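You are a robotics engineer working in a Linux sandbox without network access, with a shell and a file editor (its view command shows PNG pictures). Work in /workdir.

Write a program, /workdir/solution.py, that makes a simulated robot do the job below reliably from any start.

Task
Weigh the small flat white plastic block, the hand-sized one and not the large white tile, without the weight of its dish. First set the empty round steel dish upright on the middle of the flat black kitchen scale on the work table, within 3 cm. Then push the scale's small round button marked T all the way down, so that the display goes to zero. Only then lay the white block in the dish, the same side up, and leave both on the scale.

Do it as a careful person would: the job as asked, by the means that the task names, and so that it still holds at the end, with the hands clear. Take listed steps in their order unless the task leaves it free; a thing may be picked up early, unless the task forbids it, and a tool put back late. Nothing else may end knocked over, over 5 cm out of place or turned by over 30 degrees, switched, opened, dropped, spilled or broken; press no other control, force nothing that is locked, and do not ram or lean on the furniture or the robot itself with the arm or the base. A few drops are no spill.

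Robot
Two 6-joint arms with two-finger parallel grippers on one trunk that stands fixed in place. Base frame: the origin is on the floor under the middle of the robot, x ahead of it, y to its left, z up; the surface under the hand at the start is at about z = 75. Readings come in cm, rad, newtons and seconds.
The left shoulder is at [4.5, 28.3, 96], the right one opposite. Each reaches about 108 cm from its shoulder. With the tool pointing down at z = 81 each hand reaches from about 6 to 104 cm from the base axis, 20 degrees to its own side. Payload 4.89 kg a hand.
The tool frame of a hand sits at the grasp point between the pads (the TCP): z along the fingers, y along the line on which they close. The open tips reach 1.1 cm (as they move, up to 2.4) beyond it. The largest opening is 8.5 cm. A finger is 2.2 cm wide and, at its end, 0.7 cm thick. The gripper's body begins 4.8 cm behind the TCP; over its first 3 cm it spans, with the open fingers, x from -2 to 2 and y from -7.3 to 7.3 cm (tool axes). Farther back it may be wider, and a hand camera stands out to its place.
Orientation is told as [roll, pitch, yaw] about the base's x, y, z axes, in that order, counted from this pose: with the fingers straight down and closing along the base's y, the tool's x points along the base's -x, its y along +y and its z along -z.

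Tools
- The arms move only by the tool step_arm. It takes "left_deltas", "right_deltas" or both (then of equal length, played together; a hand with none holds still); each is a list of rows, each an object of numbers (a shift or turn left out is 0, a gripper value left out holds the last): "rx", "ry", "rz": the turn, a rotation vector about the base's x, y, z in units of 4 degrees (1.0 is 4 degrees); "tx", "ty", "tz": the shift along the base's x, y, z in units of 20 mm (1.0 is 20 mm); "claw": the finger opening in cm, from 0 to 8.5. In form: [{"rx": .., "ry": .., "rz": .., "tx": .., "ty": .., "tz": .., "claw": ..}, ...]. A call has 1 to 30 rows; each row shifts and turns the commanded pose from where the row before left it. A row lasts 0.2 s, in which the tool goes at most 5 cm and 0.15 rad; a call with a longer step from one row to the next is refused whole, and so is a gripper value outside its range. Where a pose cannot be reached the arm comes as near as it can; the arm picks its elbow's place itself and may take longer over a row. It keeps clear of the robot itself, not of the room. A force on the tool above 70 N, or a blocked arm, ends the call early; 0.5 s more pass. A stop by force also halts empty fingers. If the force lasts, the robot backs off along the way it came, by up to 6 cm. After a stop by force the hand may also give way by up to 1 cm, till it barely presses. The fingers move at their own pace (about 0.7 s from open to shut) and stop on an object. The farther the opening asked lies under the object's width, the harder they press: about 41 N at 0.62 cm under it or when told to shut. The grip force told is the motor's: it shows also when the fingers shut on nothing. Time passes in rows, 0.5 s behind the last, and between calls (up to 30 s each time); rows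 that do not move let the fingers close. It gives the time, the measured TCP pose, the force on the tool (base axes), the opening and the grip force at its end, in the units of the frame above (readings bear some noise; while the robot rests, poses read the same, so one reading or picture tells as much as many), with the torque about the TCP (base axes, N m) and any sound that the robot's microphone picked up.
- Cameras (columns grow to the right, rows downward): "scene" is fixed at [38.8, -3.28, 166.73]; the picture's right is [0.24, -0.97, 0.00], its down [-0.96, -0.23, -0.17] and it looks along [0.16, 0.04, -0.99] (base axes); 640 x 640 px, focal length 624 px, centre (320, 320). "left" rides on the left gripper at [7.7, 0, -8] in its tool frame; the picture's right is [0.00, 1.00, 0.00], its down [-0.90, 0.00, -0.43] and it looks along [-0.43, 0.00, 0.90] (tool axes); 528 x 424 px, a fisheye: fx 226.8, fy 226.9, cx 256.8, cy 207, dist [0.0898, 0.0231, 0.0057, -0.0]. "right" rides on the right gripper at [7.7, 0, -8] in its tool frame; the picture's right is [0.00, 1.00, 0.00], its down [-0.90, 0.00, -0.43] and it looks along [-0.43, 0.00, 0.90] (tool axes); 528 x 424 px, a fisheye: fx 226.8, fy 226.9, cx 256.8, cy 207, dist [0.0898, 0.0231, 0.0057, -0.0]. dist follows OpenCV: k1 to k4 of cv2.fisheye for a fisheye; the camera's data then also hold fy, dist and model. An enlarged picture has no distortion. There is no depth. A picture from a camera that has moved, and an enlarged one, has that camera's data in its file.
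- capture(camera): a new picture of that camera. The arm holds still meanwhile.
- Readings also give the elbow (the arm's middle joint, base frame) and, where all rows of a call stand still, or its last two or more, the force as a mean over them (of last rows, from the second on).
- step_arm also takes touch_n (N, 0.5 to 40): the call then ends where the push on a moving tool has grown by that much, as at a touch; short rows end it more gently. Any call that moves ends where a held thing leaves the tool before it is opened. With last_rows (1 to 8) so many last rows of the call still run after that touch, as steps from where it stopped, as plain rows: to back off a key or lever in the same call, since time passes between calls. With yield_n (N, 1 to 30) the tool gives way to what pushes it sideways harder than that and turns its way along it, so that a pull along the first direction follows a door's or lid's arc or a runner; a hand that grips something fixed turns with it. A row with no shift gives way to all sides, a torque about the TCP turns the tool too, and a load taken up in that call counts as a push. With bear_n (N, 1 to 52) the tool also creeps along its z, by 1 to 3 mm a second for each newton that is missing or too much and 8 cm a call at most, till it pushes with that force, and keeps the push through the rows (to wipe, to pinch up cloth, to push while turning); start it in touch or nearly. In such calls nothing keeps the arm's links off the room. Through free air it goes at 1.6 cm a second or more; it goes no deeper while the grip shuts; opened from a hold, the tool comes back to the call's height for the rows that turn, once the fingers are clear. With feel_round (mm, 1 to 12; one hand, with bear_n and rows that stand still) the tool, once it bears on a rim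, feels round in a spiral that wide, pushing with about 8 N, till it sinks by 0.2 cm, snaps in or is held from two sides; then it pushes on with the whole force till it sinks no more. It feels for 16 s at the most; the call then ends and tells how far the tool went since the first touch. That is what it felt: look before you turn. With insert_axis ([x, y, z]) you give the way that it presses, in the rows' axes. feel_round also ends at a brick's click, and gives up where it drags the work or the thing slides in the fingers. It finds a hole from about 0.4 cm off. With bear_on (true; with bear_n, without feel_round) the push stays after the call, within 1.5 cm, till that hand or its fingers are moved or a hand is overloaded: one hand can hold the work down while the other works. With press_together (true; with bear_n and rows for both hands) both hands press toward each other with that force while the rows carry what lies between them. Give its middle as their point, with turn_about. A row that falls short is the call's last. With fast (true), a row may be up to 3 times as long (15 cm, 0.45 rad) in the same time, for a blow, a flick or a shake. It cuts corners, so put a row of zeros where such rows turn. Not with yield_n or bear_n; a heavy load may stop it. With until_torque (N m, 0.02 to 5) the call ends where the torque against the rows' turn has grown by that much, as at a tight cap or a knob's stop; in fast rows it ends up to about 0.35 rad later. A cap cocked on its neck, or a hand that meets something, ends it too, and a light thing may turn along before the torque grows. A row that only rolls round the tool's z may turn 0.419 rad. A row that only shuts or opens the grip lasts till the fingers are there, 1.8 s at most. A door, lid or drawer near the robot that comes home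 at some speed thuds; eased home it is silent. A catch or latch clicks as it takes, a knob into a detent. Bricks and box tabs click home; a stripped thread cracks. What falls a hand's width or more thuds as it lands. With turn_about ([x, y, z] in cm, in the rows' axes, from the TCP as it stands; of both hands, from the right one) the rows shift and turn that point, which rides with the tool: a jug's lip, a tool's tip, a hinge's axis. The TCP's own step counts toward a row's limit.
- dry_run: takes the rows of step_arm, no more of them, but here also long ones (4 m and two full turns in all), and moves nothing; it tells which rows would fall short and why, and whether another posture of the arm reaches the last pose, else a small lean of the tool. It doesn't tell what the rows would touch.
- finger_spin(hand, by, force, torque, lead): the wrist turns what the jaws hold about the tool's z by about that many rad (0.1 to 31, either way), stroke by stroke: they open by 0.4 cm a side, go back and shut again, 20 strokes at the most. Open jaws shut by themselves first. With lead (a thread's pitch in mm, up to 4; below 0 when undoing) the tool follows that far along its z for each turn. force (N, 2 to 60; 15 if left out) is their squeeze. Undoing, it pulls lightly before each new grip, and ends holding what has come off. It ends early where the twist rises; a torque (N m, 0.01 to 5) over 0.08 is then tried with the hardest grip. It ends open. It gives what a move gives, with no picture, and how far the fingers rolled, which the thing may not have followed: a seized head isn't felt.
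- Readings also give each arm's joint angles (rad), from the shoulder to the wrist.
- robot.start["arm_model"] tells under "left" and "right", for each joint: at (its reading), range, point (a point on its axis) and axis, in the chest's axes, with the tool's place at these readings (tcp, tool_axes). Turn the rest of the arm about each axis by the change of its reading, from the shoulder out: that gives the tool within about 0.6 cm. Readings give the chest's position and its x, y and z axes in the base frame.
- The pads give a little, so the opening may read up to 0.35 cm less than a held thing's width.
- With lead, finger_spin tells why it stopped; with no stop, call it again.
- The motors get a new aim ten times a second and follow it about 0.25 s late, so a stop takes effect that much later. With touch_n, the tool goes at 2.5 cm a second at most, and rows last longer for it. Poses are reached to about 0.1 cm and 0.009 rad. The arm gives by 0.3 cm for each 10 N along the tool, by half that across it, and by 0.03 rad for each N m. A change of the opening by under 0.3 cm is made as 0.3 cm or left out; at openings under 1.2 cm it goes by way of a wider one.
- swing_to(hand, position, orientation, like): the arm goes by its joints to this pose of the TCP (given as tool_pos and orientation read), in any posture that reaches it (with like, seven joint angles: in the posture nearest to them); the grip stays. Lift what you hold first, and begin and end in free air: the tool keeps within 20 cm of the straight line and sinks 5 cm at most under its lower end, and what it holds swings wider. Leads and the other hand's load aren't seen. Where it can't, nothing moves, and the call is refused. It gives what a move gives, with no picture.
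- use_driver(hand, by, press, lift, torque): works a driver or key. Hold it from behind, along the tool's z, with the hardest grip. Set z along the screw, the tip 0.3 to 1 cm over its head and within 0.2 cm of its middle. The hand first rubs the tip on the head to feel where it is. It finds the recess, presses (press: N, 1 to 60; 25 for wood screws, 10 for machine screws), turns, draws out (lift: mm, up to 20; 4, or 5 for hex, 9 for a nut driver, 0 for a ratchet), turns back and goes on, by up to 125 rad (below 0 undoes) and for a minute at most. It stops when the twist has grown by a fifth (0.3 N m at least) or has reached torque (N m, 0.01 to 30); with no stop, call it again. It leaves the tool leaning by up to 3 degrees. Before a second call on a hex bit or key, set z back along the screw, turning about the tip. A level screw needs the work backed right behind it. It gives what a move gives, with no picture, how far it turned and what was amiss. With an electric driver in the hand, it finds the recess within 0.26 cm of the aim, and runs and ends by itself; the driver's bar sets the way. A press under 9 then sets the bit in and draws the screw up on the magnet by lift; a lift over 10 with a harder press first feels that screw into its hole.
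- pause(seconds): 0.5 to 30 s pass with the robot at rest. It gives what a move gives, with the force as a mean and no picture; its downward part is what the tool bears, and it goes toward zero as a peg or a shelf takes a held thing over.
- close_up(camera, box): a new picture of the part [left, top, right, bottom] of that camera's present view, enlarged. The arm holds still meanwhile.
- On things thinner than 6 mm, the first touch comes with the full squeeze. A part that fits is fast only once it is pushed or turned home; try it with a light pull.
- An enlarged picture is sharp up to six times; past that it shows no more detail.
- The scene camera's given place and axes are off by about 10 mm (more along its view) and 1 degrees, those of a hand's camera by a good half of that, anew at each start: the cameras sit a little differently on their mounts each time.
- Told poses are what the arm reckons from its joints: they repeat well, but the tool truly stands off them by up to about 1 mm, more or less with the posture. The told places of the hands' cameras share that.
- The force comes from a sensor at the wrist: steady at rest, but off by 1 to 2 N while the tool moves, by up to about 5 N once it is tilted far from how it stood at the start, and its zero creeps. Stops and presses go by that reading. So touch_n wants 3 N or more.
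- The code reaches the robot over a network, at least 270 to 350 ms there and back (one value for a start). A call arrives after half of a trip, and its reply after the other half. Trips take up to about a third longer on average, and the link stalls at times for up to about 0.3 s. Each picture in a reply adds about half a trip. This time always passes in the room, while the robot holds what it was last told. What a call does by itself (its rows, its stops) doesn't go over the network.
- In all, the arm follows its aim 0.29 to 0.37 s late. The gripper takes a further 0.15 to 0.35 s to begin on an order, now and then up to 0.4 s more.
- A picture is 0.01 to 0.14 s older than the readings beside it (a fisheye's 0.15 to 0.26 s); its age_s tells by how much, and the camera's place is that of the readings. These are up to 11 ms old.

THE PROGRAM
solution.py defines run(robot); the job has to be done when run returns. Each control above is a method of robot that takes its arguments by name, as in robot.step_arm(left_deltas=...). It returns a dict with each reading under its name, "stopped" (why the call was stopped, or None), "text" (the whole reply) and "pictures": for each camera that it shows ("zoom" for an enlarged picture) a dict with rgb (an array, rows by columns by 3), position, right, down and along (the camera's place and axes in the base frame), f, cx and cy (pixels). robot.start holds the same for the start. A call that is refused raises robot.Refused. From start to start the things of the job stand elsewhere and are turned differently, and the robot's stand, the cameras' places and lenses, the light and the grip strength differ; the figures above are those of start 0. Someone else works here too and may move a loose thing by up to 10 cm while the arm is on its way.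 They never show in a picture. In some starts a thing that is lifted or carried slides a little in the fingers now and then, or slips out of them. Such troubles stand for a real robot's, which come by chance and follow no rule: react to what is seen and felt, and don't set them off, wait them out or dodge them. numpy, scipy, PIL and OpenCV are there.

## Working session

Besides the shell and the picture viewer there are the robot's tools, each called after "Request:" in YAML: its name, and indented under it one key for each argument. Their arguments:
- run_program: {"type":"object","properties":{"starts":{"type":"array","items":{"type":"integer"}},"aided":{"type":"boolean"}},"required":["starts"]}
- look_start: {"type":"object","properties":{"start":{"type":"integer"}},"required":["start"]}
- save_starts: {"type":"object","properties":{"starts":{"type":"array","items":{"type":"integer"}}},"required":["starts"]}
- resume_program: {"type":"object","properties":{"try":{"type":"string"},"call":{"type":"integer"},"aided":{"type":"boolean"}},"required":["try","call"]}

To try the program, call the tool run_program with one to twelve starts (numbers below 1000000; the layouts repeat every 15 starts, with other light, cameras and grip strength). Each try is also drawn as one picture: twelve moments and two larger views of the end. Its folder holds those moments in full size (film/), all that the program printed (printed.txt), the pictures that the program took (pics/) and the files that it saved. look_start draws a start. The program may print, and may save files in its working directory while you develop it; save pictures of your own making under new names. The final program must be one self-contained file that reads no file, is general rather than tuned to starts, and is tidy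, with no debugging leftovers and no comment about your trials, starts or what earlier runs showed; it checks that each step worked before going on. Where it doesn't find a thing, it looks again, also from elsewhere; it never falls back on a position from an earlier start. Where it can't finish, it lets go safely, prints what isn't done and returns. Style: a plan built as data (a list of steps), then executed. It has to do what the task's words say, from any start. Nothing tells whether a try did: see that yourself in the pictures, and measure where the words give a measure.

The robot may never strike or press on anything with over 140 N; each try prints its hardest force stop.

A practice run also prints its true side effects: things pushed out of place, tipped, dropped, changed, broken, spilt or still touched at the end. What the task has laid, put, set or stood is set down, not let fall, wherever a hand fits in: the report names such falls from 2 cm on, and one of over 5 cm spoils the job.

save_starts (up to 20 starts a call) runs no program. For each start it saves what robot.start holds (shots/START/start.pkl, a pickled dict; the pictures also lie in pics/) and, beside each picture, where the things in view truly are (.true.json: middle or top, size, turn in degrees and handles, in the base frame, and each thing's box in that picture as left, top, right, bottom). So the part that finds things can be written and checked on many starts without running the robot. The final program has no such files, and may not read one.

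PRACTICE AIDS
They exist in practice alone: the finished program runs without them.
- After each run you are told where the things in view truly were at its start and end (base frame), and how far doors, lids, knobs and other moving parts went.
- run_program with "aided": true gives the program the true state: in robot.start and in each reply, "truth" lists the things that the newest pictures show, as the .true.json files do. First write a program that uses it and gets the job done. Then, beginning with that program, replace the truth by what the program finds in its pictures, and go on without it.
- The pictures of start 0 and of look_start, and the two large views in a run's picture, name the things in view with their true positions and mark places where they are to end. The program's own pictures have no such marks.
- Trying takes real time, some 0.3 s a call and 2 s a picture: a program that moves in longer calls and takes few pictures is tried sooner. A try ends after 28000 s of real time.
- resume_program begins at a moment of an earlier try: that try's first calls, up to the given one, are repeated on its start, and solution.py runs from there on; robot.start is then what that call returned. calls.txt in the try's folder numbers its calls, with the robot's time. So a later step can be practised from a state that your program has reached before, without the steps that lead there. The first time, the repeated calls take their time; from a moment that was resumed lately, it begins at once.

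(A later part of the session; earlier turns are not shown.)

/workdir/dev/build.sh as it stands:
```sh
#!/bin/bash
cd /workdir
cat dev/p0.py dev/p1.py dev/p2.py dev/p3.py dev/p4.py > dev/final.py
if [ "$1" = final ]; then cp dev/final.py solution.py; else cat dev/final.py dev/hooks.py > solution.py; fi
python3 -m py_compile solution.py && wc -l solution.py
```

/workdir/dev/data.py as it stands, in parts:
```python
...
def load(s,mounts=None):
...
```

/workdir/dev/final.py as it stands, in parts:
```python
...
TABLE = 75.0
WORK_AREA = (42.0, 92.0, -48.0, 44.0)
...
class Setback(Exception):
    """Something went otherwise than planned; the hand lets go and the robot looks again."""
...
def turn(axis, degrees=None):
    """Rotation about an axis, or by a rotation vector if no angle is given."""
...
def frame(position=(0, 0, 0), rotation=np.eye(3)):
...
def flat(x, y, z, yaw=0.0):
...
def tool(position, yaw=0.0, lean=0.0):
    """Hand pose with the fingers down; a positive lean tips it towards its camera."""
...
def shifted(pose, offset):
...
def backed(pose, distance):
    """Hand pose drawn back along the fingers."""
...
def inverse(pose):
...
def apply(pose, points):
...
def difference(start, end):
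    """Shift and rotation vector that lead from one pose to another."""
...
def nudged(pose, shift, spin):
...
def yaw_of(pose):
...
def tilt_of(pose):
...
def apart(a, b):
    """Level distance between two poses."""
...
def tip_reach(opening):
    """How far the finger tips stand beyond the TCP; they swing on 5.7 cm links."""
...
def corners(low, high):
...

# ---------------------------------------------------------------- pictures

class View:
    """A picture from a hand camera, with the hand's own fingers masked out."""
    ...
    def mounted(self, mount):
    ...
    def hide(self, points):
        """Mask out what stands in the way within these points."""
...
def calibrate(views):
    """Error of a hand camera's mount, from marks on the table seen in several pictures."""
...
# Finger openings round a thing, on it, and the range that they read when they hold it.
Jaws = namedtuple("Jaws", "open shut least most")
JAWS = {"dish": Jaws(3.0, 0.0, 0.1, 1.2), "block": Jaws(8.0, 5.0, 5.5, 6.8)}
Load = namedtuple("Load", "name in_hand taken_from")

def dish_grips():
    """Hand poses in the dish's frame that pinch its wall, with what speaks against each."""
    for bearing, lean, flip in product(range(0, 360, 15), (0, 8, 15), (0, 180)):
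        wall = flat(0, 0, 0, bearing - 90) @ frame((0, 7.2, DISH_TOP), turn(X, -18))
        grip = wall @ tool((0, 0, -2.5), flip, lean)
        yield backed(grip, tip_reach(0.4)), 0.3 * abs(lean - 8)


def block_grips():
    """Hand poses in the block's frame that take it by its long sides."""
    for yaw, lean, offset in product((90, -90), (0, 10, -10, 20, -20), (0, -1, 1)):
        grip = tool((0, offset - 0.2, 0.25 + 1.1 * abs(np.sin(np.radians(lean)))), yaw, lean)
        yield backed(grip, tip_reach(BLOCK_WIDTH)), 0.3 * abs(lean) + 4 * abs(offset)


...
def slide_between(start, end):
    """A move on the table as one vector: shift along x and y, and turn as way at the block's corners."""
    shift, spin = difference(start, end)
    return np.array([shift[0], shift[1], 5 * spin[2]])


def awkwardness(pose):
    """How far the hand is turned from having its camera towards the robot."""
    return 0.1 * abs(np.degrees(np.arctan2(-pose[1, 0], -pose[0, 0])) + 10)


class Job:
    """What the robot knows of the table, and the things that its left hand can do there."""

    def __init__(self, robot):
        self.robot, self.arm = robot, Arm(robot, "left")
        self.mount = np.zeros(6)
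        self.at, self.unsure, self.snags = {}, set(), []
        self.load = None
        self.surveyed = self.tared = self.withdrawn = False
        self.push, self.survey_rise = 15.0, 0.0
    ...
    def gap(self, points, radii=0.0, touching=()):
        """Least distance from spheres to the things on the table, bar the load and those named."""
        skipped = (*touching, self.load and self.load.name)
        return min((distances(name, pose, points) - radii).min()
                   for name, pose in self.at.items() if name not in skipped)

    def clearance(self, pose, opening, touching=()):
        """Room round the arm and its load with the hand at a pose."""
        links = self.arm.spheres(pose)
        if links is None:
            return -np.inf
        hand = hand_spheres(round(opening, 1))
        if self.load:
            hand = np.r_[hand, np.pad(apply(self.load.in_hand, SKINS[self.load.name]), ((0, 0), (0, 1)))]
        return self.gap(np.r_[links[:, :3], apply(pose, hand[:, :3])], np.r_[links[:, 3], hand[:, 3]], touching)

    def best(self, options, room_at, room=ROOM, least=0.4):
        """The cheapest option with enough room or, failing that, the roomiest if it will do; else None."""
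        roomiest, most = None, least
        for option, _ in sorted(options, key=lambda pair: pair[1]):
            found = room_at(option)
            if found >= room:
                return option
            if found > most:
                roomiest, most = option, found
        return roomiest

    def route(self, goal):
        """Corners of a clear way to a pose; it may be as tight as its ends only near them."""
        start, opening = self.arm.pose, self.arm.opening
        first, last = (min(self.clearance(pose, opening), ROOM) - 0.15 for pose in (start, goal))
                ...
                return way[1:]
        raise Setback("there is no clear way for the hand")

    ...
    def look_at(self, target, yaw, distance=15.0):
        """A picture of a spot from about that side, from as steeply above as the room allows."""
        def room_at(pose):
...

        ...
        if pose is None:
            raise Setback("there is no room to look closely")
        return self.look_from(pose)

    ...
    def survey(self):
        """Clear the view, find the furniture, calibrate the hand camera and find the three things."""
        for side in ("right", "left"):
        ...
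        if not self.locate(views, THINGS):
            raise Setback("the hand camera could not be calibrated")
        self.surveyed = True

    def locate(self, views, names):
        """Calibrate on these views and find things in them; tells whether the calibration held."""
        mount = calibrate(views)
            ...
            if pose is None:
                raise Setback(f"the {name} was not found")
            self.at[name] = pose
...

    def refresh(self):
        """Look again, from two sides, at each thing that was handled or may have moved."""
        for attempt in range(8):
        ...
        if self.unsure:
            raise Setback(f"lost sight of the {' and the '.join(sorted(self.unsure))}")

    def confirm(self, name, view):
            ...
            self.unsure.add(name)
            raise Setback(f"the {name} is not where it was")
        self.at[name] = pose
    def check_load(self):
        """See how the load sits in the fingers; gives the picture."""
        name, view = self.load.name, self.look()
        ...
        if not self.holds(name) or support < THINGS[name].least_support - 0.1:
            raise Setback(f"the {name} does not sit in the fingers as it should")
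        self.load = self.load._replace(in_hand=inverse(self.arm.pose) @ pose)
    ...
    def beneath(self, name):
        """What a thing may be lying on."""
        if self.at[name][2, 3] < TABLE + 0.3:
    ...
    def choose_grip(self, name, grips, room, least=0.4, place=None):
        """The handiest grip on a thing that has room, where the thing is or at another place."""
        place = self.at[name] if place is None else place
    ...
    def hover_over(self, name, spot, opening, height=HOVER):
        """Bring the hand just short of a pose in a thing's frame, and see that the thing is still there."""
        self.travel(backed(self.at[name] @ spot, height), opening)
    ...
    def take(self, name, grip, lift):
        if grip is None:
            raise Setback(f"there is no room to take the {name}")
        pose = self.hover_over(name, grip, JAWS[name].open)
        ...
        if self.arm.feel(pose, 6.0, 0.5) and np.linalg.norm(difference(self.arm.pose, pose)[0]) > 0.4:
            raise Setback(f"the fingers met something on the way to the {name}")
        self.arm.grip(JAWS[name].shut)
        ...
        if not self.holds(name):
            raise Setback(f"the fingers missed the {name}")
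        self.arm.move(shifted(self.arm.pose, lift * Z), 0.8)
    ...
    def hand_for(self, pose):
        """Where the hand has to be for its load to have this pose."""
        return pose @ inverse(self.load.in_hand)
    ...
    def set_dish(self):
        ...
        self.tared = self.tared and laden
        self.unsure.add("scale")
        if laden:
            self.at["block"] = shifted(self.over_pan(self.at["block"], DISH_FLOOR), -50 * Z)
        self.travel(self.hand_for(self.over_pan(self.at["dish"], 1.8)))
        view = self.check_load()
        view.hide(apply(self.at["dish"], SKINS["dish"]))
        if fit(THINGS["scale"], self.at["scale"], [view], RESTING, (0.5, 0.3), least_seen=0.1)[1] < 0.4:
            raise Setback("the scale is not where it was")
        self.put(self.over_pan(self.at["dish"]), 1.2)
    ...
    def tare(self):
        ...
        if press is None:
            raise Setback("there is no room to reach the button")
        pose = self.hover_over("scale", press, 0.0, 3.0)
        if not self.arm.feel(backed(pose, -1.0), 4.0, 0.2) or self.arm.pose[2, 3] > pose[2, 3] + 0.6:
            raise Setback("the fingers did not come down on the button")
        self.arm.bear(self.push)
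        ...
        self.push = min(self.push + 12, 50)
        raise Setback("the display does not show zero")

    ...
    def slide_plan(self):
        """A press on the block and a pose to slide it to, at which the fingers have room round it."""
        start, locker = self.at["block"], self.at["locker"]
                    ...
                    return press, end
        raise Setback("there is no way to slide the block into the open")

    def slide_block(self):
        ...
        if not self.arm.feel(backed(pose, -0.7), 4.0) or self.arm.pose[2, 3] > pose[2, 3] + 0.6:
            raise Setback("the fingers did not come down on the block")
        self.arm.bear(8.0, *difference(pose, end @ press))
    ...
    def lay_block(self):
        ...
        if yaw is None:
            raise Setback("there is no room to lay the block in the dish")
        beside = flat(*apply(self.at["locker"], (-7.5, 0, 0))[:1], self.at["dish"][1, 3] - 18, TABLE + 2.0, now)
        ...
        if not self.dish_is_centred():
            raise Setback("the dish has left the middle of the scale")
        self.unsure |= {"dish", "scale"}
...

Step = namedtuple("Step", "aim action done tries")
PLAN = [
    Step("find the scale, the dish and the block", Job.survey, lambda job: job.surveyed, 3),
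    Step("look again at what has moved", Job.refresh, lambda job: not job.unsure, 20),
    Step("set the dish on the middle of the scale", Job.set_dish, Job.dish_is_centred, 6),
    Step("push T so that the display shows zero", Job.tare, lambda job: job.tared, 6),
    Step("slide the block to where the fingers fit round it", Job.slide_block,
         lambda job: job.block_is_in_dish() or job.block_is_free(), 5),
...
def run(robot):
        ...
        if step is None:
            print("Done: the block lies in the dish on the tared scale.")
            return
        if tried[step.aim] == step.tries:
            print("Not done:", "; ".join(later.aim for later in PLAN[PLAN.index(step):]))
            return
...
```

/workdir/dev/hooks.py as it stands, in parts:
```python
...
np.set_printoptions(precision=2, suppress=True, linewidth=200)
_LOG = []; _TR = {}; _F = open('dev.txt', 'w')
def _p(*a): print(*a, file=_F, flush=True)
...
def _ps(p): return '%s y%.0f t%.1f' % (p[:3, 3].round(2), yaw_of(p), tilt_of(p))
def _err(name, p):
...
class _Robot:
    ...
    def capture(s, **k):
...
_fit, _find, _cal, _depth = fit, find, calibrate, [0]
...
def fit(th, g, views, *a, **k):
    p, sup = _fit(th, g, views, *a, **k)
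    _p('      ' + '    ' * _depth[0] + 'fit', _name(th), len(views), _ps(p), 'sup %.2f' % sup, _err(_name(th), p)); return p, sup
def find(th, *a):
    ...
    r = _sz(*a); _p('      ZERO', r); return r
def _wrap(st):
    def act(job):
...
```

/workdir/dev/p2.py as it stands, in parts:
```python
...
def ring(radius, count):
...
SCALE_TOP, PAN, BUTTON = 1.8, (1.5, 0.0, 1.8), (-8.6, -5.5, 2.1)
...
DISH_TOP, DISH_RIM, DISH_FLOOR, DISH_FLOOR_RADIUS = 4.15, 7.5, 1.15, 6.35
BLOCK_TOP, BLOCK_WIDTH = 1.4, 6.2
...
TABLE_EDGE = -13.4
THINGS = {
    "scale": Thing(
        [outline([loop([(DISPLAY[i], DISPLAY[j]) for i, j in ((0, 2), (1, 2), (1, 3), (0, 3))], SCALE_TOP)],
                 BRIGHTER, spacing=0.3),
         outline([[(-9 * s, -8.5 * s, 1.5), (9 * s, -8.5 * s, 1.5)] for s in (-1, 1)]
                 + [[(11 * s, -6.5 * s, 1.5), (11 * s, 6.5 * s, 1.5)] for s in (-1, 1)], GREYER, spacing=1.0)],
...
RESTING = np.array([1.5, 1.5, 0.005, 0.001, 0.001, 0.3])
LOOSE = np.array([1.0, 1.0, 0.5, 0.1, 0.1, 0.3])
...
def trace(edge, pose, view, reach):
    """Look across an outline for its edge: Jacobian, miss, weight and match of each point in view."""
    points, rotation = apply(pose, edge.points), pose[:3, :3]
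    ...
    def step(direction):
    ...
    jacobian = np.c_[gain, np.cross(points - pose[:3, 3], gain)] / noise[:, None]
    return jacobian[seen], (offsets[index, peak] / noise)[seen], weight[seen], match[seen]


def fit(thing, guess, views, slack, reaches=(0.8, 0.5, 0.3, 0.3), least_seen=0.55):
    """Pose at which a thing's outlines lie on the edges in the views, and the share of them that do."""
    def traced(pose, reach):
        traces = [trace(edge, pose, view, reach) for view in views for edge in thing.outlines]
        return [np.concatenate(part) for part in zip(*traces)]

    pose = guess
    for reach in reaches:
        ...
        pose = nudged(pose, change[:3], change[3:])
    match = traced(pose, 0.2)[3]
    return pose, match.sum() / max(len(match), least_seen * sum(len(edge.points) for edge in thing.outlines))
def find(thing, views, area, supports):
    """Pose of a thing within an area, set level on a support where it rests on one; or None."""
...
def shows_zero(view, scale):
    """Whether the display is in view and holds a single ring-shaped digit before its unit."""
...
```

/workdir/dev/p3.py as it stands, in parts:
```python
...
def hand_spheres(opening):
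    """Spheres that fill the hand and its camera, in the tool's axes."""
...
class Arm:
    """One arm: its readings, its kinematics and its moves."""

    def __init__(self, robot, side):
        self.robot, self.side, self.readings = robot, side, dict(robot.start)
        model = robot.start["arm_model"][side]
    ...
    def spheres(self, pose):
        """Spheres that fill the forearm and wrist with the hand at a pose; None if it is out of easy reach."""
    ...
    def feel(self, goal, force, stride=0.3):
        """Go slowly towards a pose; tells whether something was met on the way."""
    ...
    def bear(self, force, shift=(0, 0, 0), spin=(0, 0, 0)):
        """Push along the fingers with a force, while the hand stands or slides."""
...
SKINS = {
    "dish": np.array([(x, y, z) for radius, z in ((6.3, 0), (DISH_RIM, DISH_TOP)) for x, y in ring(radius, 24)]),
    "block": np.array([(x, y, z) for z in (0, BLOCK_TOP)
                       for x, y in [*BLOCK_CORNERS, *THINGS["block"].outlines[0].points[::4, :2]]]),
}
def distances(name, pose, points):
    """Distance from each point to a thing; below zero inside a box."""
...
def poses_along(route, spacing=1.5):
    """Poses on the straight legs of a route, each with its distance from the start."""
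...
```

```bash
cd /workdir && cp -r dev dev_bak1 && python3 - <<'E'
import re
def sub(path, old, new, count=1):
    s=open(path).read()
    assert s.count(old)>=1, (path, old)
    assert count!=1 or s.count(old)==1, ('many', old)
    open(path,'w').write(s.replace(old,new))

# ---- p2: either edge of a side face
sub('dev/p2.py','''    """Look across an outline for its edge: Jacobian, miss, weight and match of each point in view."""''',
 '''    """Look across an outline for its edge; a row for each point: Jacobian, miss, weight, match, whether seen."""''')
sub('dev/p2.py','''    return jacobian[seen], (offsets[index, peak] / noise)[seen], weight[seen], match[seen]
''','''    return np.c_[jacobian, offsets[index, peak] / noise, weight, match * seen, seen]


def trace_all(thing, pose, views, reach):
    """Jacobian, miss, weight and match of all points in view; a side in shadow may show only its upper edge."""
    traces = []
    for view, edge in product(views, thing.outlines):
        rows = trace(edge, pose, view, reach)
        if edge.depth.any() and reach < 0.4:
            upper = trace(edge._replace(depth=np.zeros(3)), pose, view, reach)
            upper[:, 8] *= 0.8
            rows = np.where(upper[:, 8:9] > rows[:, 8:9], upper, rows)
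        traces.append(rows[rows[:, 9] > 0])
    rows = np.concatenate(traces)
    return (rows[:, :6], *rows[:, 6:9].T)
''')
sub('dev/p2.py','''    def traced(pose, reach):
        traces = [trace(edge, pose, view, reach) for view in views for edge in thing.outlines]
        return [np.concatenate(part) for part in zip(*traces)]

''','')
sub('dev/p2.py','traced(pose, reach)','trace_all(thing, pose, views, reach)')
sub('dev/p2.py','traced(pose, 0.2)[3]','trace_all(thing, pose, views, 0.2)[3]')

# ---- p3: shared readings
sub('dev/p3.py','''    def __init__(self, robot, side):
        self.robot, self.side, self.readings = robot, side, dict(robot.start)''','''    def __init__(self, robot, side, readings):
        self.robot, self.side, self.readings = robot, side, readings''')
E
cat > dev/p4.py <<'E'


# ---------------------------------------------------------------- the job

SURVEY = [tool((44, 22, 102), 0, 20), tool((45, 6, 95), -35, 25), tool((45, -12, 96), 0, 30),
          tool((45, -22, 92), 45, 20)]
IDLE = tool((28, -48, 108))
DETOURS = [(0, 0, 0), (0, 0, 3), (0, 0, 7), (-5, 0, 2), (-10, 0, 6), (-5, 8, 8), (-16, 0, 14)]
HOVER = 3.4
ROOM = 1.5
SPREAD = 7.5
ON_SCALE = ("table", "scale", "dish", "block")
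SEATING_TURNS = (0.0, 8.5, -8.5)

# Finger openings round a thing, on it, and the range that they read when they hold it.
Jaws = namedtuple("Jaws", "open shut least most")
JAWS = {"dish": Jaws(3.0, 0.0, 0.1, 1.2), "block": Jaws(8.0, 5.0, 5.5, 6.8)}
Load = namedtuple("Load", "name in_hand taken_from")


def dish_grips():
    """Hand poses in the dish's frame that pinch its wall, with what speaks against each."""
    for bearing, lean, flip in product(range(0, 360, 15), (0, 8, 15), (0, 180)):
        wall = flat(0, 0, 0, bearing - 90) @ frame((0, 7.2, DISH_TOP), turn(X, -18))
        grip = wall @ tool((0, 0, -2.5), flip, lean)
        yield backed(grip, tip_reach(0.4)), 0.3 * abs(lean - 8)


def block_grips():
    """Hand poses in the block's frame that take it by its long sides."""
    for yaw, lean, offset in product((90, -90), (0, 10, -10, 20, -20), (0, -1, 1)):
        grip = tool((0, offset - 0.2, 0.25 + 1.1 * abs(np.sin(np.radians(lean)))), yaw, lean)
        yield backed(grip, tip_reach(BLOCK_WIDTH)), 0.3 * abs(lean) + 4 * abs(offset)


def block_presses():
    """Hand poses in the block's frame with the finger tips spread along its top, so that it turns with them."""
    for flip, yaw, lean in product((0, 180), (0, 15, -15), (15, 30)):
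        press = tool((0, -0.2, BLOCK_TOP), flip + yaw, lean) @ frame((-1.1, 0, -tip_reach(SPREAD)))
        yield press, 0.4 * lean + 0.2 * abs(yaw)


def slide_between(start, end):
    """A move on the table as one vector: shift along x and y, and turn as way at the block's corners."""
    shift, spin = difference(start, end)
    return np.array([shift[0], shift[1], 5 * spin[2]])


def awkwardness(pose):
    """How far the hand is turned from having its camera towards the robot."""
    return 0.1 * abs(np.degrees(np.arctan2(-pose[1, 0], -pose[0, 0])) + 10)


class Job:
    """What the robot knows of the table, and the things that its left hand can do there."""

    def __init__(self, robot):
        readings = dict(robot.start)
        self.robot, self.arm, self.idle_arm = robot, Arm(robot, "left", readings), Arm(robot, "right", readings)
        self.mount = np.zeros(6)
        self.at, self.unsure, self.snags = {}, set(), []
        self.load = None
        self.surveyed = self.tared = self.withdrawn = False
        self.push, self.survey_rise = 15.0, 0.0

    # ------------------------------------------------------------ clearance and routes

    def gap(self, points, radii=0.0, touching=()):
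        """Least distance from spheres to the things on the table, bar the load and those named."""
        skipped = (*touching, self.load and self.load.name)
        return min(((distances(name, pose, points) - radii).min()
                    for name, pose in self.at.items() if name not in skipped), default=np.inf)

    def clearance(self, pose, opening, touching=()):
        """Room round the arm and its load with the hand at a pose."""
        links = self.arm.spheres(pose)
        if links is None:
            return -np.inf
        hand = hand_spheres(round(opening, 1))
        if self.load:
            hand = np.r_[hand, np.pad(apply(self.load.in_hand, SKINS[self.load.name]), ((0, 0), (0, 1)))]
        return self.gap(np.r_[links[:, :3], apply(pose, hand[:, :3])], np.r_[links[:, 3], hand[:, 3]], touching)

    def best(self, options, room_at, room=ROOM, least=0.4):
        """The cheapest option with enough room or, failing that, the roomiest if it will do; else None."""
        roomiest, most = None, least
        for option, _ in sorted(options, key=lambda pair: pair[1]):
            found = room_at(option)
            if found >= room:
                return option
            if found > most:
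                roomiest, most = option, found
        return roomiest

    def route(self, goal):
        """Corners of a clear way to a pose; it may be as tight as its ends only near them."""
        start, opening = self.arm.pose, self.arm.opening
        first, last = (min(self.clearance(pose, opening), ROOM) - 0.15 for pose in (start, goal))
        rise = goal[2, 3] - start[2, 3]
        ways = [[start, shifted(start, out), shifted(goal, back), goal] for out, back
                in product(DETOURS + [(0, 0, max(rise, 0))], DETOURS + [(0, 0, max(-rise, 0))])]
        for way in sorted(ways, key=lambda way: poses_along(way, 100)[-1][1]):
            samples = poses_along(way)
            total = samples[-1][1]
            if all(self.clearance(pose, opening) >= min(ROOM - 0.2, first + 0.1 * gone, last + 0.1 * (total - gone))
                   for stagger in (2, 0, 1, 3) for pose, gone in samples[stagger::4]):
                return way[1:]
        raise Setback("there is no clear way for the hand")

    def travel(self, goal, opening=None):
        self.withdrawn = False
        if opening is not None and opening < self.arm.opening - 0.3:
            self.arm.grip(opening)
        for pose in self.route(goal):
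            self.arm.move(pose, 1.8 if self.load else 3.0)
        if opening is not None and opening > self.arm.opening + 0.3:
            self.arm.grip(opening)

    def carry(self, place):
        """Bring the load to a pose, keeping it low for as much of the way as is clear."""
        start, goal = self.arm.pose, self.hand_for(place)
        if goal[2, 3] > start[2, 3] + 2:
            line = poses_along([shifted(goal, (start[2, 3] - goal[2, 3]) * Z), start], 2.0)
            stop = next((pose for pose, _ in line if self.clearance(pose, self.arm.opening, ("table",)) > 2.5), start)
            if apart(stop, start) > 5:
                self.travel(stop)
        self.travel(goal)

    # ------------------------------------------------------------ looking

    def look(self):
        picture = self.robot.capture(camera="left")["pictures"]["left"]
        return View(picture, self.arm.pose, self.arm.opening, self.mount)

    def look_from(self, pose):
        self.travel(pose, 8.5)
        return self.look()

    def look_at(self, target, yaw, distance=15.0):
        """A picture of a spot from about that side, from as steeply above as the room allows."""
        def room_at(pose):
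            rims = np.c_[ring(5.0, 6), np.full(6, 2.0)] + target
            sight = np.linspace(apply(pose, (7.7, 0, -8)), rims, 14)[:-1].reshape(-1, 3)
            return min(self.clearance(pose, 8.5), 3 * distances("locker", self.at["locker"], sight).min() + 3)

        options = [(tool(target, yaw + swing, lean) @ frame((-3, 0, -distance)), lean + 0.6 * abs(swing))
                   for lean in (0, 12, 24, 36, 48) for swing in (0, -20, 20, -40, 40)]
        pose = self.best(options, room_at, room=3.0, least=ROOM)
        if pose is None:
            raise Setback("there is no room to look closely")
        return self.look_from(pose)

    def search(self, name, views, area=WORK_AREA):
        return find(THINGS[name], views, area, (TABLE, TABLE + SCALE_TOP) if name != "scale" else ())

    def survey(self):
        """Clear the view, find the furniture, calibrate the hand camera and find the three things."""
        if not self.at:
            for arm in (self.idle_arm, self.arm):
                arm.move(shifted(arm.pose, -max(arm.pose[0, 3] - 42, 0) * X), 4.0)
            self.idle_arm.move(IDLE, 4.0)
        rise, self.survey_rise = self.survey_rise, self.survey_rise + 4.0
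        views = [self.look_from(shifted(pose, rise * Z)) for pose in SURVEY]
        self.locate(views, ("locker", "scale"))
        views += [self.look_at(apply(self.at["scale"], (-2, -4, 0)), yaw + 4 * rise, distance)
                  for yaw, distance in ((-60, 16), (0, 10), (60, 16))]
        if not self.locate(views, THINGS):
            raise Setback("the hand camera could not be calibrated")
        self.surveyed = True

    def locate(self, views, names):
        """Calibrate on these views and find things in them; tells whether the calibration held."""
        mount = calibrate(views)
        if mount is not None:
            self.mount = mount
            for view in views:
                view.pose = view.mounted(mount)
        for name in names:
            pose = self.search(name, views)
            if pose is None:
                raise Setback(f"the {name} was not found")
            self.at[name] = pose
            self.at["table"] = self.at["locker"]
        return mount is not None

    def refresh(self):
        """Look again, from two sides, at each thing that was handled or may have moved."""
        for attempt in range(8):
            if not self.unsure:
                return
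            name = next(name for name in ("dish", "block", "scale") if name in self.unsure)
            target = self.at[name][:3, 3]
            yaws = (30, -35) if self.arm.pose[1, 0] < 0 else (-35, 30)
            views = [self.look_at(target, yaw + (0, 20, -20)[attempt % 3]) for yaw in yaws]
            area = target[[0, 0, 1, 1]] + [-18, 18, -18, 18]
            for other in sorted(self.unsure):
                if other != name and apart(self.at[other], frame(target)) > 8:
                    continue
                pose = self.search(other, views, area)
                if pose is not None:
                    self.at[other] = pose
                    if apart(pose, frame(target)) < 9:
                        self.unsure.discard(other)
                elif other == name and attempt % 2:
                    pose = self.search(name, views + [self.look_from(pose) for pose in SURVEY])
                    self.at[name] = self.at[name] if pose is None else pose
        if self.unsure:
            raise Setback(f"lost sight of the {' and the '.join(sorted(self.unsure))}")

    def recognise(self, name, view, doubt=0.0):
        """The pose of a resting thing in a picture, provided that it is still where it was."""
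        pose, support = fit(THINGS[name], self.at[name], [view], RESTING)
        if support < THINGS[name].least_support - doubt or apart(pose, self.at[name]) > 1.5:
            self.unsure.add(name)
            raise Setback(f"the {name} is not where it was")
        return pose

    def check_load(self):
        """See how the load sits in the fingers; gives the picture."""
        name, view = self.load.name, self.look()
        pose, support = fit(THINGS[name], self.arm.pose @ self.load.in_hand, [view], LOOSE, (0.3, 0.3, 0.3, 0.2))
        slips = [frame((along, 0, 0), turn(Y, swing)) for along in (0, -1.2, 1.2) for swing in (0, -12, 12, -24, 24)]
        slid, slid_support = max((fit(THINGS[name], self.arm.pose @ slip @ self.load.in_hand, [view], LOOSE,
                                      (1.2, 0.8, 0.5, 0.3, 0.2)) for slip in slips), key=lambda found: found[1])
        if slid_support > support + 0.08:
            pose, support = slid, slid_support
        if not self.holds(name) or support < THINGS[name].least_support - 0.1:
            raise Setback(f"the {name} does not sit in the fingers as it should")
        self.load = self.load._replace(in_hand=inverse(self.arm.pose) @ pose)
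        self.at[name] = pose
        return view

    # ------------------------------------------------------------ taking and leaving

    def holds(self, name):
        return JAWS[name].least < self.arm.opening < JAWS[name].most

    def beneath(self, name):
        """What a thing may be lying on."""
        if self.at[name][2, 3] < TABLE + 0.3:
            return ("table",)
        return ("table", "scale", "dish") if apart(self.at[name], self.at["dish"]) < 6 else ("table", "scale")

    def reach_room(self, name, pose, opening):
        touching = (name, *self.beneath(name))
        return min(self.clearance(pose, opening, touching), self.clearance(backed(pose, HOVER), opening, touching))

    def choose_grip(self, name, grips, room, least=0.4, place=None):
        """The handiest grip on a thing that has room, where the thing is or at another place."""
        place = self.at[name] if place is None else place

        def room_at(grip):
            found = self.reach_room(name, place @ grip, JAWS[name].open)
            if name == "dish":
                return min(found, self.clearance(self.over_pan(place) @ grip, JAWS[name].open, ON_SCALE))
            return found

        options = [(grip, cost + awkwardness(place @ grip)) for grip, cost in grips if awkwardness(place @ grip) < 12]
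        return self.best(options, room_at, room, least)

    def hover_over(self, name, spot, opening, height=HOVER):
        """Bring the hand just short of a pose in a thing's frame, and see that the thing is still there."""
        self.travel(backed(self.at[name] @ spot, height), opening)
        self.at[name] = self.recognise(name, self.look())
        self.arm.move(backed(self.at[name] @ spot, height), 1.0)
        return self.at[name] @ spot

    def take(self, name, grip, lift):
        if grip is None:
            raise Setback(f"there is no room to take the {name}")
        pose = self.hover_over(name, grip, JAWS[name].open)
        self.unsure.add(name)
        if self.arm.feel(pose, 6.0, 0.5) and np.linalg.norm(difference(self.arm.pose, pose)[0]) > 0.4:
            raise Setback(f"the fingers met something on the way to the {name}")
        self.arm.grip(JAWS[name].shut)
        self.load = Load(name, inverse(self.arm.pose) @ self.at[name], self.at[name])
        if not self.holds(name):
            raise Setback(f"the fingers missed the {name}")
        self.arm.move(shifted(self.arm.pose, lift * Z), 0.8)
        self.check_load()

    def hand_for(self, pose):
        """Where the hand has to be for its load to have this pose."""
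        return pose @ inverse(self.load.in_hand)

    def lower(self, pose, leeway):
        """Lower the load on to a place by touch; tells how far above it the load came to rest."""
        goal = self.hand_for(pose)
        self.arm.move(shifted(goal, (self.arm.pose[2, 3] - goal[2, 3]) * Z), 0.8)
        touched = self.arm.feel(shifted(goal, -1.0 * Z), 4.0, 0.2)
        height = self.arm.pose[2, 3] - goal[2, 3]
        if not self.holds(self.load.name) or not touched or height > leeway:
            raise Setback(f"the {self.load.name} did not come down as it should")
        return height

    def release(self):
        name = self.load.name
        self.at[name], self.load = self.arm.pose @ self.load.in_hand, None
        self.arm.grip(min(JAWS[name].open, 7.4))
        self.arm.move(backed(self.arm.pose, HOVER), 1.0)

    def return_load(self):
        """Take the load back to where it came from."""
        if self.load and self.holds(self.load.name):
            if apart(self.load.taken_from, self.arm.pose @ self.load.in_hand) > 1.5:
                self.travel(self.hand_for(shifted(self.load.taken_from, 2.5 * Z)))

    def let_go(self):
        """Set down whatever is in the hand, and leave the hand free."""
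        if self.load:
            self.unsure |= {self.load.name, "dish", "scale"}
            if self.holds(self.load.name):
                height = (self.arm.pose @ self.load.in_hand)[2, 3] - TABLE
                self.arm.feel(shifted(self.arm.pose, -(height + 1.5) * Z), 4.0)
            self.release()
        elif self.clearance(self.arm.pose, self.arm.opening) < ROOM:
            self.arm.move(backed(self.arm.pose, HOVER), 1.0)

    # ------------------------------------------------------------ the dish

    def over_pan(self, dish, rise=0.0):
        return flat(*apply(self.at["scale"], PAN) + rise * Z, yaw_of(dish))

    def dish_is_centred(self):
        dish = self.at["dish"]
        pan = self.over_pan(dish)
        return (apart(dish, pan) < (2.0 if self.tared else 1.3)
                and abs(dish[2, 3] - pan[2, 3]) < 0.6 and tilt_of(dish) < 5)

    def set_dish(self):
        below_block = self.beneath("block")
        grip = self.choose_grip("dish", dish_grips(), room=2.0)
        self.take("dish", grip, max(TABLE + SCALE_TOP + 1.8 - self.at["dish"][2, 3], 1.0))
        self.tared = self.tared and "scale" in below_block
        self.unsure |= {"scale", "block"} if "scale" in below_block else {"scale"}
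        self.carry(self.over_pan(self.at["dish"], 1.8))
        view = self.check_load()
        view.hide(apply(self.at["dish"], SKINS["dish"]))
        if fit(THINGS["scale"], self.at["scale"], [view], RESTING, (0.5, 0.3), least_seen=0.1)[1] < 0.4:
            raise Setback("the scale is not where it was")
        self.lower(self.over_pan(self.at["dish"]), 1.2)
        self.release()

    # ------------------------------------------------------------ the button

    def tare(self):
        if "scale" in self.beneath("block"):
            raise Setback("the block is on the scale already")
        scale = self.at["scale"]
        presses = [(backed(tool(BUTTON, yaw, lean), tip_reach(0)), 0.6 * lean)
                   for yaw in range(0, 360, 15) for lean in (0, 8)]
        press = self.best([(press, cost + awkwardness(scale @ press)) for press, cost in presses],
                          lambda press: self.reach_room("scale", scale @ press, 0.0), room=1.0, least=0.2)
        if press is None:
            raise Setback("there is no room to reach the button")
        pose = self.hover_over("scale", press, 0.0, 3.0)
        if not self.arm.feel(backed(pose, -1.0), 4.0, 0.2) or self.arm.pose[2, 3] > pose[2, 3] + 0.6:
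            raise Setback("the fingers did not come down on the button")
        self.arm.bear(self.push)
        self.arm.move(backed(pose, HOVER), 1.5)
        for yaw in (0, -35, 35):
            view = self.look_at(apply(self.at["scale"], (-4, 0, SCALE_TOP)), yaw)
            self.at.update({name: self.recognise(name, view) for name in ("scale", "dish")})
            if shows_zero(view, self.at["scale"]):
                self.tared = True
                return
        self.push = min(self.push + 12, 50)
        raise Setback("the display does not show zero")

    # ------------------------------------------------------------ the block

    def block_is_in_dish(self):
        inside = inverse(self.at["dish"]) @ self.at["block"]
        return apart(inside, np.eye(4)) < 1.5 and inside[2, 3] < DISH_FLOOR + 1.7 and tilt_of(inside) < 12

    def block_is_free(self):
        return "scale" in self.beneath("block") or self.choose_grip("block", block_grips(), 2.0, 2.0) is not None

    def slide_plan(self):
        """A press on the block and a pose to slide it to, at which the fingers have room round it."""
        start, locker = self.at["block"], self.at["locker"]
        presses = sorted(block_presses(), key=lambda pair: pair[1] + awkwardness(start @ pair[0]))
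        presses = [press for press, _ in presses if self.reach_room("block", start @ press, SPREAD) > ROOM]
        grips = [grip for grip in block_grips() if grip[1] < 7]

        def block_gap(pose):
            return self.gap(apply(pose, SKINS["block"]), touching=("block", "table"))

        def repeats_snag(end):
            move = slide_between(start, end)
            return any(move @ snag > 0.6 * np.linalg.norm(move) * np.linalg.norm(snag) for snag in self.snags)

        ends = [nudged(start, locker[:3, :3] @ (x, y, 0), np.radians(spin) * Z) for x, y, spin
                in product((0, 1, -1, 2.5, -2.5, 5, -5), range(-12, 25, 3), range(-90, 91, 15))]
        for end in sorted(ends, key=lambda end: np.linalg.norm(slide_between(start, end))) if presses else ():
            if (inverse(locker) @ end)[0, 3] < TABLE_EDGE + 3.5 or block_gap(end) < 1.0 or repeats_snag(end):
                continue
            way = [pose for pose, _ in poses_along([start, end], 2.0)]
            if min(map(block_gap, way)) < min(block_gap(start) - 0.1, 0.6):
                continue
            if self.choose_grip("block", grips, 2.5, 2.5, end) is None:
                continue
            for press in presses:
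                if all(self.reach_room("block", pose @ press, SPREAD) > ROOM for pose in way[::-1]):
                    return press, end
        raise Setback("there is no way to slide the block into the open")

    def slide_block(self):
        press, end = self.slide_plan()
        pose = self.hover_over("block", press, SPREAD)
        self.unsure.add("block")
        if not self.arm.feel(backed(pose, -0.7), 4.0) or self.arm.pose[2, 3] > pose[2, 3] + 0.6:
            raise Setback("the fingers did not come down on the block")
        self.arm.bear(8.0, *difference(pose, end @ press))
        self.at["block"] = end
        self.arm.move(backed(self.arm.pose, HOVER), 1.5)
        self.refresh()
        lag = slide_between(self.at["block"], end)
        if np.linalg.norm(lag) > 2.0:
            self.snags.append(lag)

    def over_dish(self, yaw, rise=0.0):
        """Pose of the block with its outer corners equally far from the dish's wall."""
        return flat(*apply(self.at["dish"], (0, 0, DISH_FLOOR + rise)), yaw) @ frame((0.17, 0.04, 0))

    def lay_block(self):
        self.take("block", self.choose_grip("block", block_grips(), room=2.5), 2.0)
        above = DISH_TOP - DISH_FLOOR + 1.3

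        def room_at(yaw):
            return min(self.clearance(self.hand_for(self.over_dish(yaw, above)), BLOCK_WIDTH, ("dish",)),
                       *(self.clearance(self.hand_for(self.over_dish(yaw + spin)), 7.4, ON_SCALE)
                         for spin in SEATING_TURNS))

        now = yaw_of(self.at["block"])
        yaw = self.best([(now + spin, 0.04 * abs(spin) + awkwardness(self.hand_for(self.over_dish(now + spin))))
                         for spin in range(-120, 121, 15)], room_at, room=1.2)
        if yaw is None:
            raise Setback("there is no room to lay the block in the dish")
        self.carry(self.over_dish(yaw, above))
        view = self.check_load()
        view.hide(apply(self.at["block"], SKINS["block"] * [1.08, 1.05, 1]))
        self.at["dish"] = self.recognise("dish", view)
        if not self.dish_is_centred():
            raise Setback("the dish has left the middle of the scale")
        self.unsure |= {"dish", "scale"}
        self.seat_block(yaw)
        self.release()

    def seat_block(self, yaw):
        """The block's corners meet the dish's wall, so feel for the turn at which it goes deepest."""
        heights = {}
        for spin in SEATING_TURNS:
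            heights[spin] = self.lower(self.over_dish(yaw + spin), 2.2)
            self.arm.move(shifted(self.arm.pose, 0.8 * Z), 0.8)
        self.lower(self.over_dish(yaw + min(heights, key=heights.get)), 2.2)

    # ------------------------------------------------------------ the end

    def withdraw(self):
        view = self.look_from(SURVEY[0])
        for name in ("scale", "dish", "block"):
            self.recognise(name, view, doubt=0.15)
        self.withdrawn = True

    def stand_back(self):
        self.travel(SURVEY[0])


# ---------------------------------------------------------------- the plan

Step = namedtuple("Step", "aim action done tries")
PLAN = [
    Step("find the scale, the dish and the block", Job.survey, lambda job: job.surveyed, 3),
    Step("look again at what has moved", Job.refresh, lambda job: not job.unsure, 20),
    Step("set the dish on the middle of the scale", Job.set_dish, Job.dish_is_centred, 6),
    Step("push T so that the display shows zero", Job.tare, lambda job: job.tared, 6),
    Step("slide the block to where the fingers fit round it", Job.slide_block, Job.block_is_free, 5),
    Step("lay the block in the dish", Job.lay_block, Job.block_is_in_dish, 6),
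    Step("take the hand clear and see that all still holds", Job.withdraw, lambda job: job.withdrawn, 4),
]


def attempt(aim, action, job):
    """Do one action; tells whether it went without a setback."""
    try:
        action(job)
    except Setback as setback:
        print(f"While trying to {aim}: {setback}.")
        return False
    return True


def run(robot):
    job, tried = Job(robot), Counter()
    while step := next((step for step in PLAN if not step.done(job)), None):
        if tried[step.aim] == step.tries:
            attempt("stand back", Job.stand_back, job)
            print("Not done:", "; ".join(later.aim for later in PLAN[PLAN.index(step):]))
            return
        tried[step.aim] += 1
        if not attempt(step.aim, step.action, job):
            attempt("take the load back", Job.return_load, job)
            attempt("let go", Job.let_go, job)
    print("Done: the block lies in the dish on the tared scale.")
E
python3 --version; dev/build.sh; cat dev/t8.py
```

```text
Python 3.13.15
1168 solution.py
import pickle,time,json,glob
exec(open('dev/final.py').read())
np.set_printoptions(precision=1,suppress=True,linewidth=200)
def rpy(p): return np.degrees(Rotation.from_matrix(p[:3,:3]@np.diag([-1.,1,-1])).as_euler('xyz')).round()
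class R: Refused=Exception
for s in range(15):
    r=R(); r.start=pickle.load(open(f'shots/{s}/start.pkl','rb')); T={}
    for f in glob.glob(f'shots/{s}/**/*.true.json',recursive=True):
        d=json.load(open(f)); d=d if isinstance(d,list) else d['things']
        for t in d: T[t['name']]=t
    j=Job(r); sc=np.array(T['kitchen scale']['centre']); b=T['white plastic block']
    j.at=dict(scale=flat(*sc[:2],75),dish=flat(*T['steel parts dish']['centre'][:2],75),block=flat(*b['centre'][:2],75,b['yaw']-2.7),locker=flat(sc[0]-66+65.7,sc[1]-14-24.5,75)); j.at['table']=j.at['locker']
    t=time.time(); print(s,'survey',[int(max(-9,j.clearance(p,8.5))) for p in SURVEY],end=' ')
    g=j.choose_grip('dish',dish_grips(),room=2.0); p=j.at['dish']@g; print('dish',g[:3,3],rpy(p),round(j.reach_room('dish',p,3),1),end=' ')
    j.at['dish']=j.over_pan(j.at['dish'])
    if not j.block_is_free():
        pr,end=j.slide_plan(); print('slide',rpy(j.at['block']@pr),difference(j.at['block'],end)[0][:2],round(np.degrees(difference(j.at['block'],end)[1][2])),end=' '); j.at['block']=end
    g=j.choose_grip('block',block_grips(),2.5); p=j.at['block']@g; print('grip',g[:3,3],rpy(p),round(j.reach_room('block',p,8),1),'%.1fs'%(time.time()-t))
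```

```bash
cd /workdir && cat > dev/ed.py <<'E'
def sub(path, old, new, count=1):
    s=open(path).read()
    assert s.count(old)>=1, (path, old)
    assert count!=1 or s.count(old)==1, ('many', old)
    open(path,'w').write(s.replace(old,new))
E
python3 - <<'E'
exec(open('dev/ed.py').read())
P='dev/p4.py'
sub(P,'''            self.at[name] = pose
            self.at["table"] = self.at["locker"]
''','''            self.at[name] = pose
        self.at["table"] = self.at["locker"]
''')
sub(P,'''    def beneath(self, name):
        """What a thing may be lying on."""
        if self.at[name][2, 3] < TABLE + 0.3:
            return ("table",)
        return ("table", "scale", "dish") if apart(self.at[name], self.at["dish"]) < 6 else ("table", "scale")

    def reach_room(self, name, pose, opening):
        touching = (name, *self.beneath(name))
''','''    def is_raised(self, name):
        return self.at[name][2, 3] > TABLE + 0.3

    def is_on_scale(self, name):
        return self.is_raised(name) and apart(self.at[name], self.at["scale"]) < 17

    def reach_room(self, name, pose, opening):
        touching = (name, "table", "scale") if self.is_on_scale(name) else (name, "table")
''')
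sub(P,'def choose_grip(self, name, grips, room, least=0.4, place=None):','def choose_grip(self, name, grips, room, least=0.2, place=None):')
sub(P,'''        below_block = self.beneath("block")
''','')
sub(P,'''        self.tared = self.tared and "scale" in below_block
        self.unsure |= {"scale", "block"} if "scale" in below_block else {"scale"}
''','''        self.unsure.add("scale")
        if self.is_on_scale("block"):
            self.unsure.add("block")
        else:
            self.tared = False
''')
sub(P,'''        if "scale" in self.beneath("block"):''','''        if self.is_on_scale("block"):''')
sub(P,'''return "scale" in self.beneath("block") or self''','''return self.is_raised("block") or self''')
H='dev/hooks.py'
sub(H,'''def _wrap(st):''','''_cl = Job.check_load
def _cl2(s):
    _depth[0] = 1; n = s.load.name; was = s.arm.pose @ s.load.in_hand
    try: return _cl(s)
    finally:
        _depth[0] = 0; sh, sp = difference(was, s.at[n])
        _p('      LOAD', n, _ps(s.at[n]), 'sups', _SUP[-16], max(_SUP[-15:]), 'slid', sh.round(1), np.degrees(sp).round(0), _err(n, s.at[n]))
Job.check_load = _cl2
def _wrap(st):''')
sub(H,'''    p, sup = _fit(th, g, views, *a, **k)
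''','''    p, sup = _fit(th, g, views, *a, **k); _SUP.append(round(float(sup), 2))
''')
sub(H,'_LOG = [];','_SUP = []; _LOG = [];')
E
dev/build.sh && python3 dev/t8.py
```

```text
1178 solution.py
0 survey [26, 18, 16, 12] dish [1.3 7.1 4. ] [-19. -14. -10.] 2.1 slide [  0. -30.   7.] [-1.  0.] 30 grip [-0.   0.4  2.3] [  0. -20. -53.] 3.0 0.8s
1 survey [25, 18, 21, 15] dish [3.3 6.4 4. ] [-18.  -8. -28.] 2.2 grip [-0.   0.1  2.2] [  0. -10.  -2.] 3.5 0.0s
2 survey [28, 20, 21, 16] dish [-6.5 -3.   4. ] [ 19. -14. -65.] 2.0 grip [-0.  -0.8  2.3] [  0. -20.  -3.] 2.7 0.2s
3 survey [26, 18, 16, 12] dish [3.3 6.4 4. ] [-18.  -8. -28.] 2.2 slide [  0. -15. -26.] [-1.  0.] -30 grip [-0.  -0.8  2.3] [  0. -20.  34.] 3.0 0.7s
4 survey [24, 16, 16, 12] dish [-6.5 -3.   4. ] [ 19. -14. -65.] 2.1 grip [-0.  -0.8  2.3] [  0. -20.  -3.] 2.7 0.2s
5 survey [24, 16, 16, 12] dish [3.3 6.4 4. ] [-18.  -8. -28.] 2.2 grip [-0.   0.1  2.2] [ -0. -10.  -6.] 3.1 0.0s
6 survey [24, 16, 16, 12] dish [-6.4 -3.3  4. ] [ 18.  -8. -62.] 2.6 slide [  0. -15.  -6.] [-1.  0.] -15 grip [-0.  -0.8  2.3] [ -0. -20.  54.] 2.7 0.6s
7 survey [25, 19, 21, 15] dish [-5.3 -4.8  4. ] [ 18.  -8. -47.] 2.2 grip [-0.  -1.8  2.3] [  0. -20. -69.] 2.5 0.1s
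8 survey [28, 20, 21, 17] dish [3.6 6.2 4. ] [-18.   0. -30.] 2.0 grip [-0.  -0.8  2.3] [  0. -20.  -3.] 2.7 0.6s
9 survey [21, 14, 16, 12] dish [-5.9  4.1  4. ] [  19.  -14. -125.] 1.3 slide [ -0. -30. -16.] [-2.5  0. ] -30 grip [-0.  -0.8  2.3] [ -0. -20.  44.] 3.0 1.9s
10 survey [26, 18, 16, 12] dish [-3.9 -6.   4. ] [ 18.  -8. -32.] 2.3 slide [ -0. -15.  14.] [-1.  0.] -45 grip [-0.   0.1  2.2] [  0. -10.  44.] 2.9 2.7s
11 survey [21, 14, 16, 12] dish [3.3 6.4 4. ] [-18.  -8. -28.] 2.2 grip [-0.  -1.8  2.3] [ -0. -20.  56.] 2.9 0.1s
12 survey [24, 16, 16, 12] dish [1.5 7.  4. ] [-18.  -8. -13.] 2.2 grip [-0.  -0.5  2.2] [  0. -10.  -8.] 2.8 0.0s
13 survey [24, 15, 11, 7] dish [-2.2  6.8  4. ] [-18.  -8.  17.] 2.3 slide [  0. -15.  12.] [1. 0.] -45 grip [-0.  -0.5  2.2] [  0. -10.  42.] 2.5 1.1s
14 survey [24, 16, 16, 12] dish [-2.2  6.8  4. ] [-18.  -8.  17.] 2.0 slide [ -0. -15. -28.] [0. 0.] -30 grip [-0.   0.4  2.3] [  0. -20.  32.] 2.8 0.5s
```

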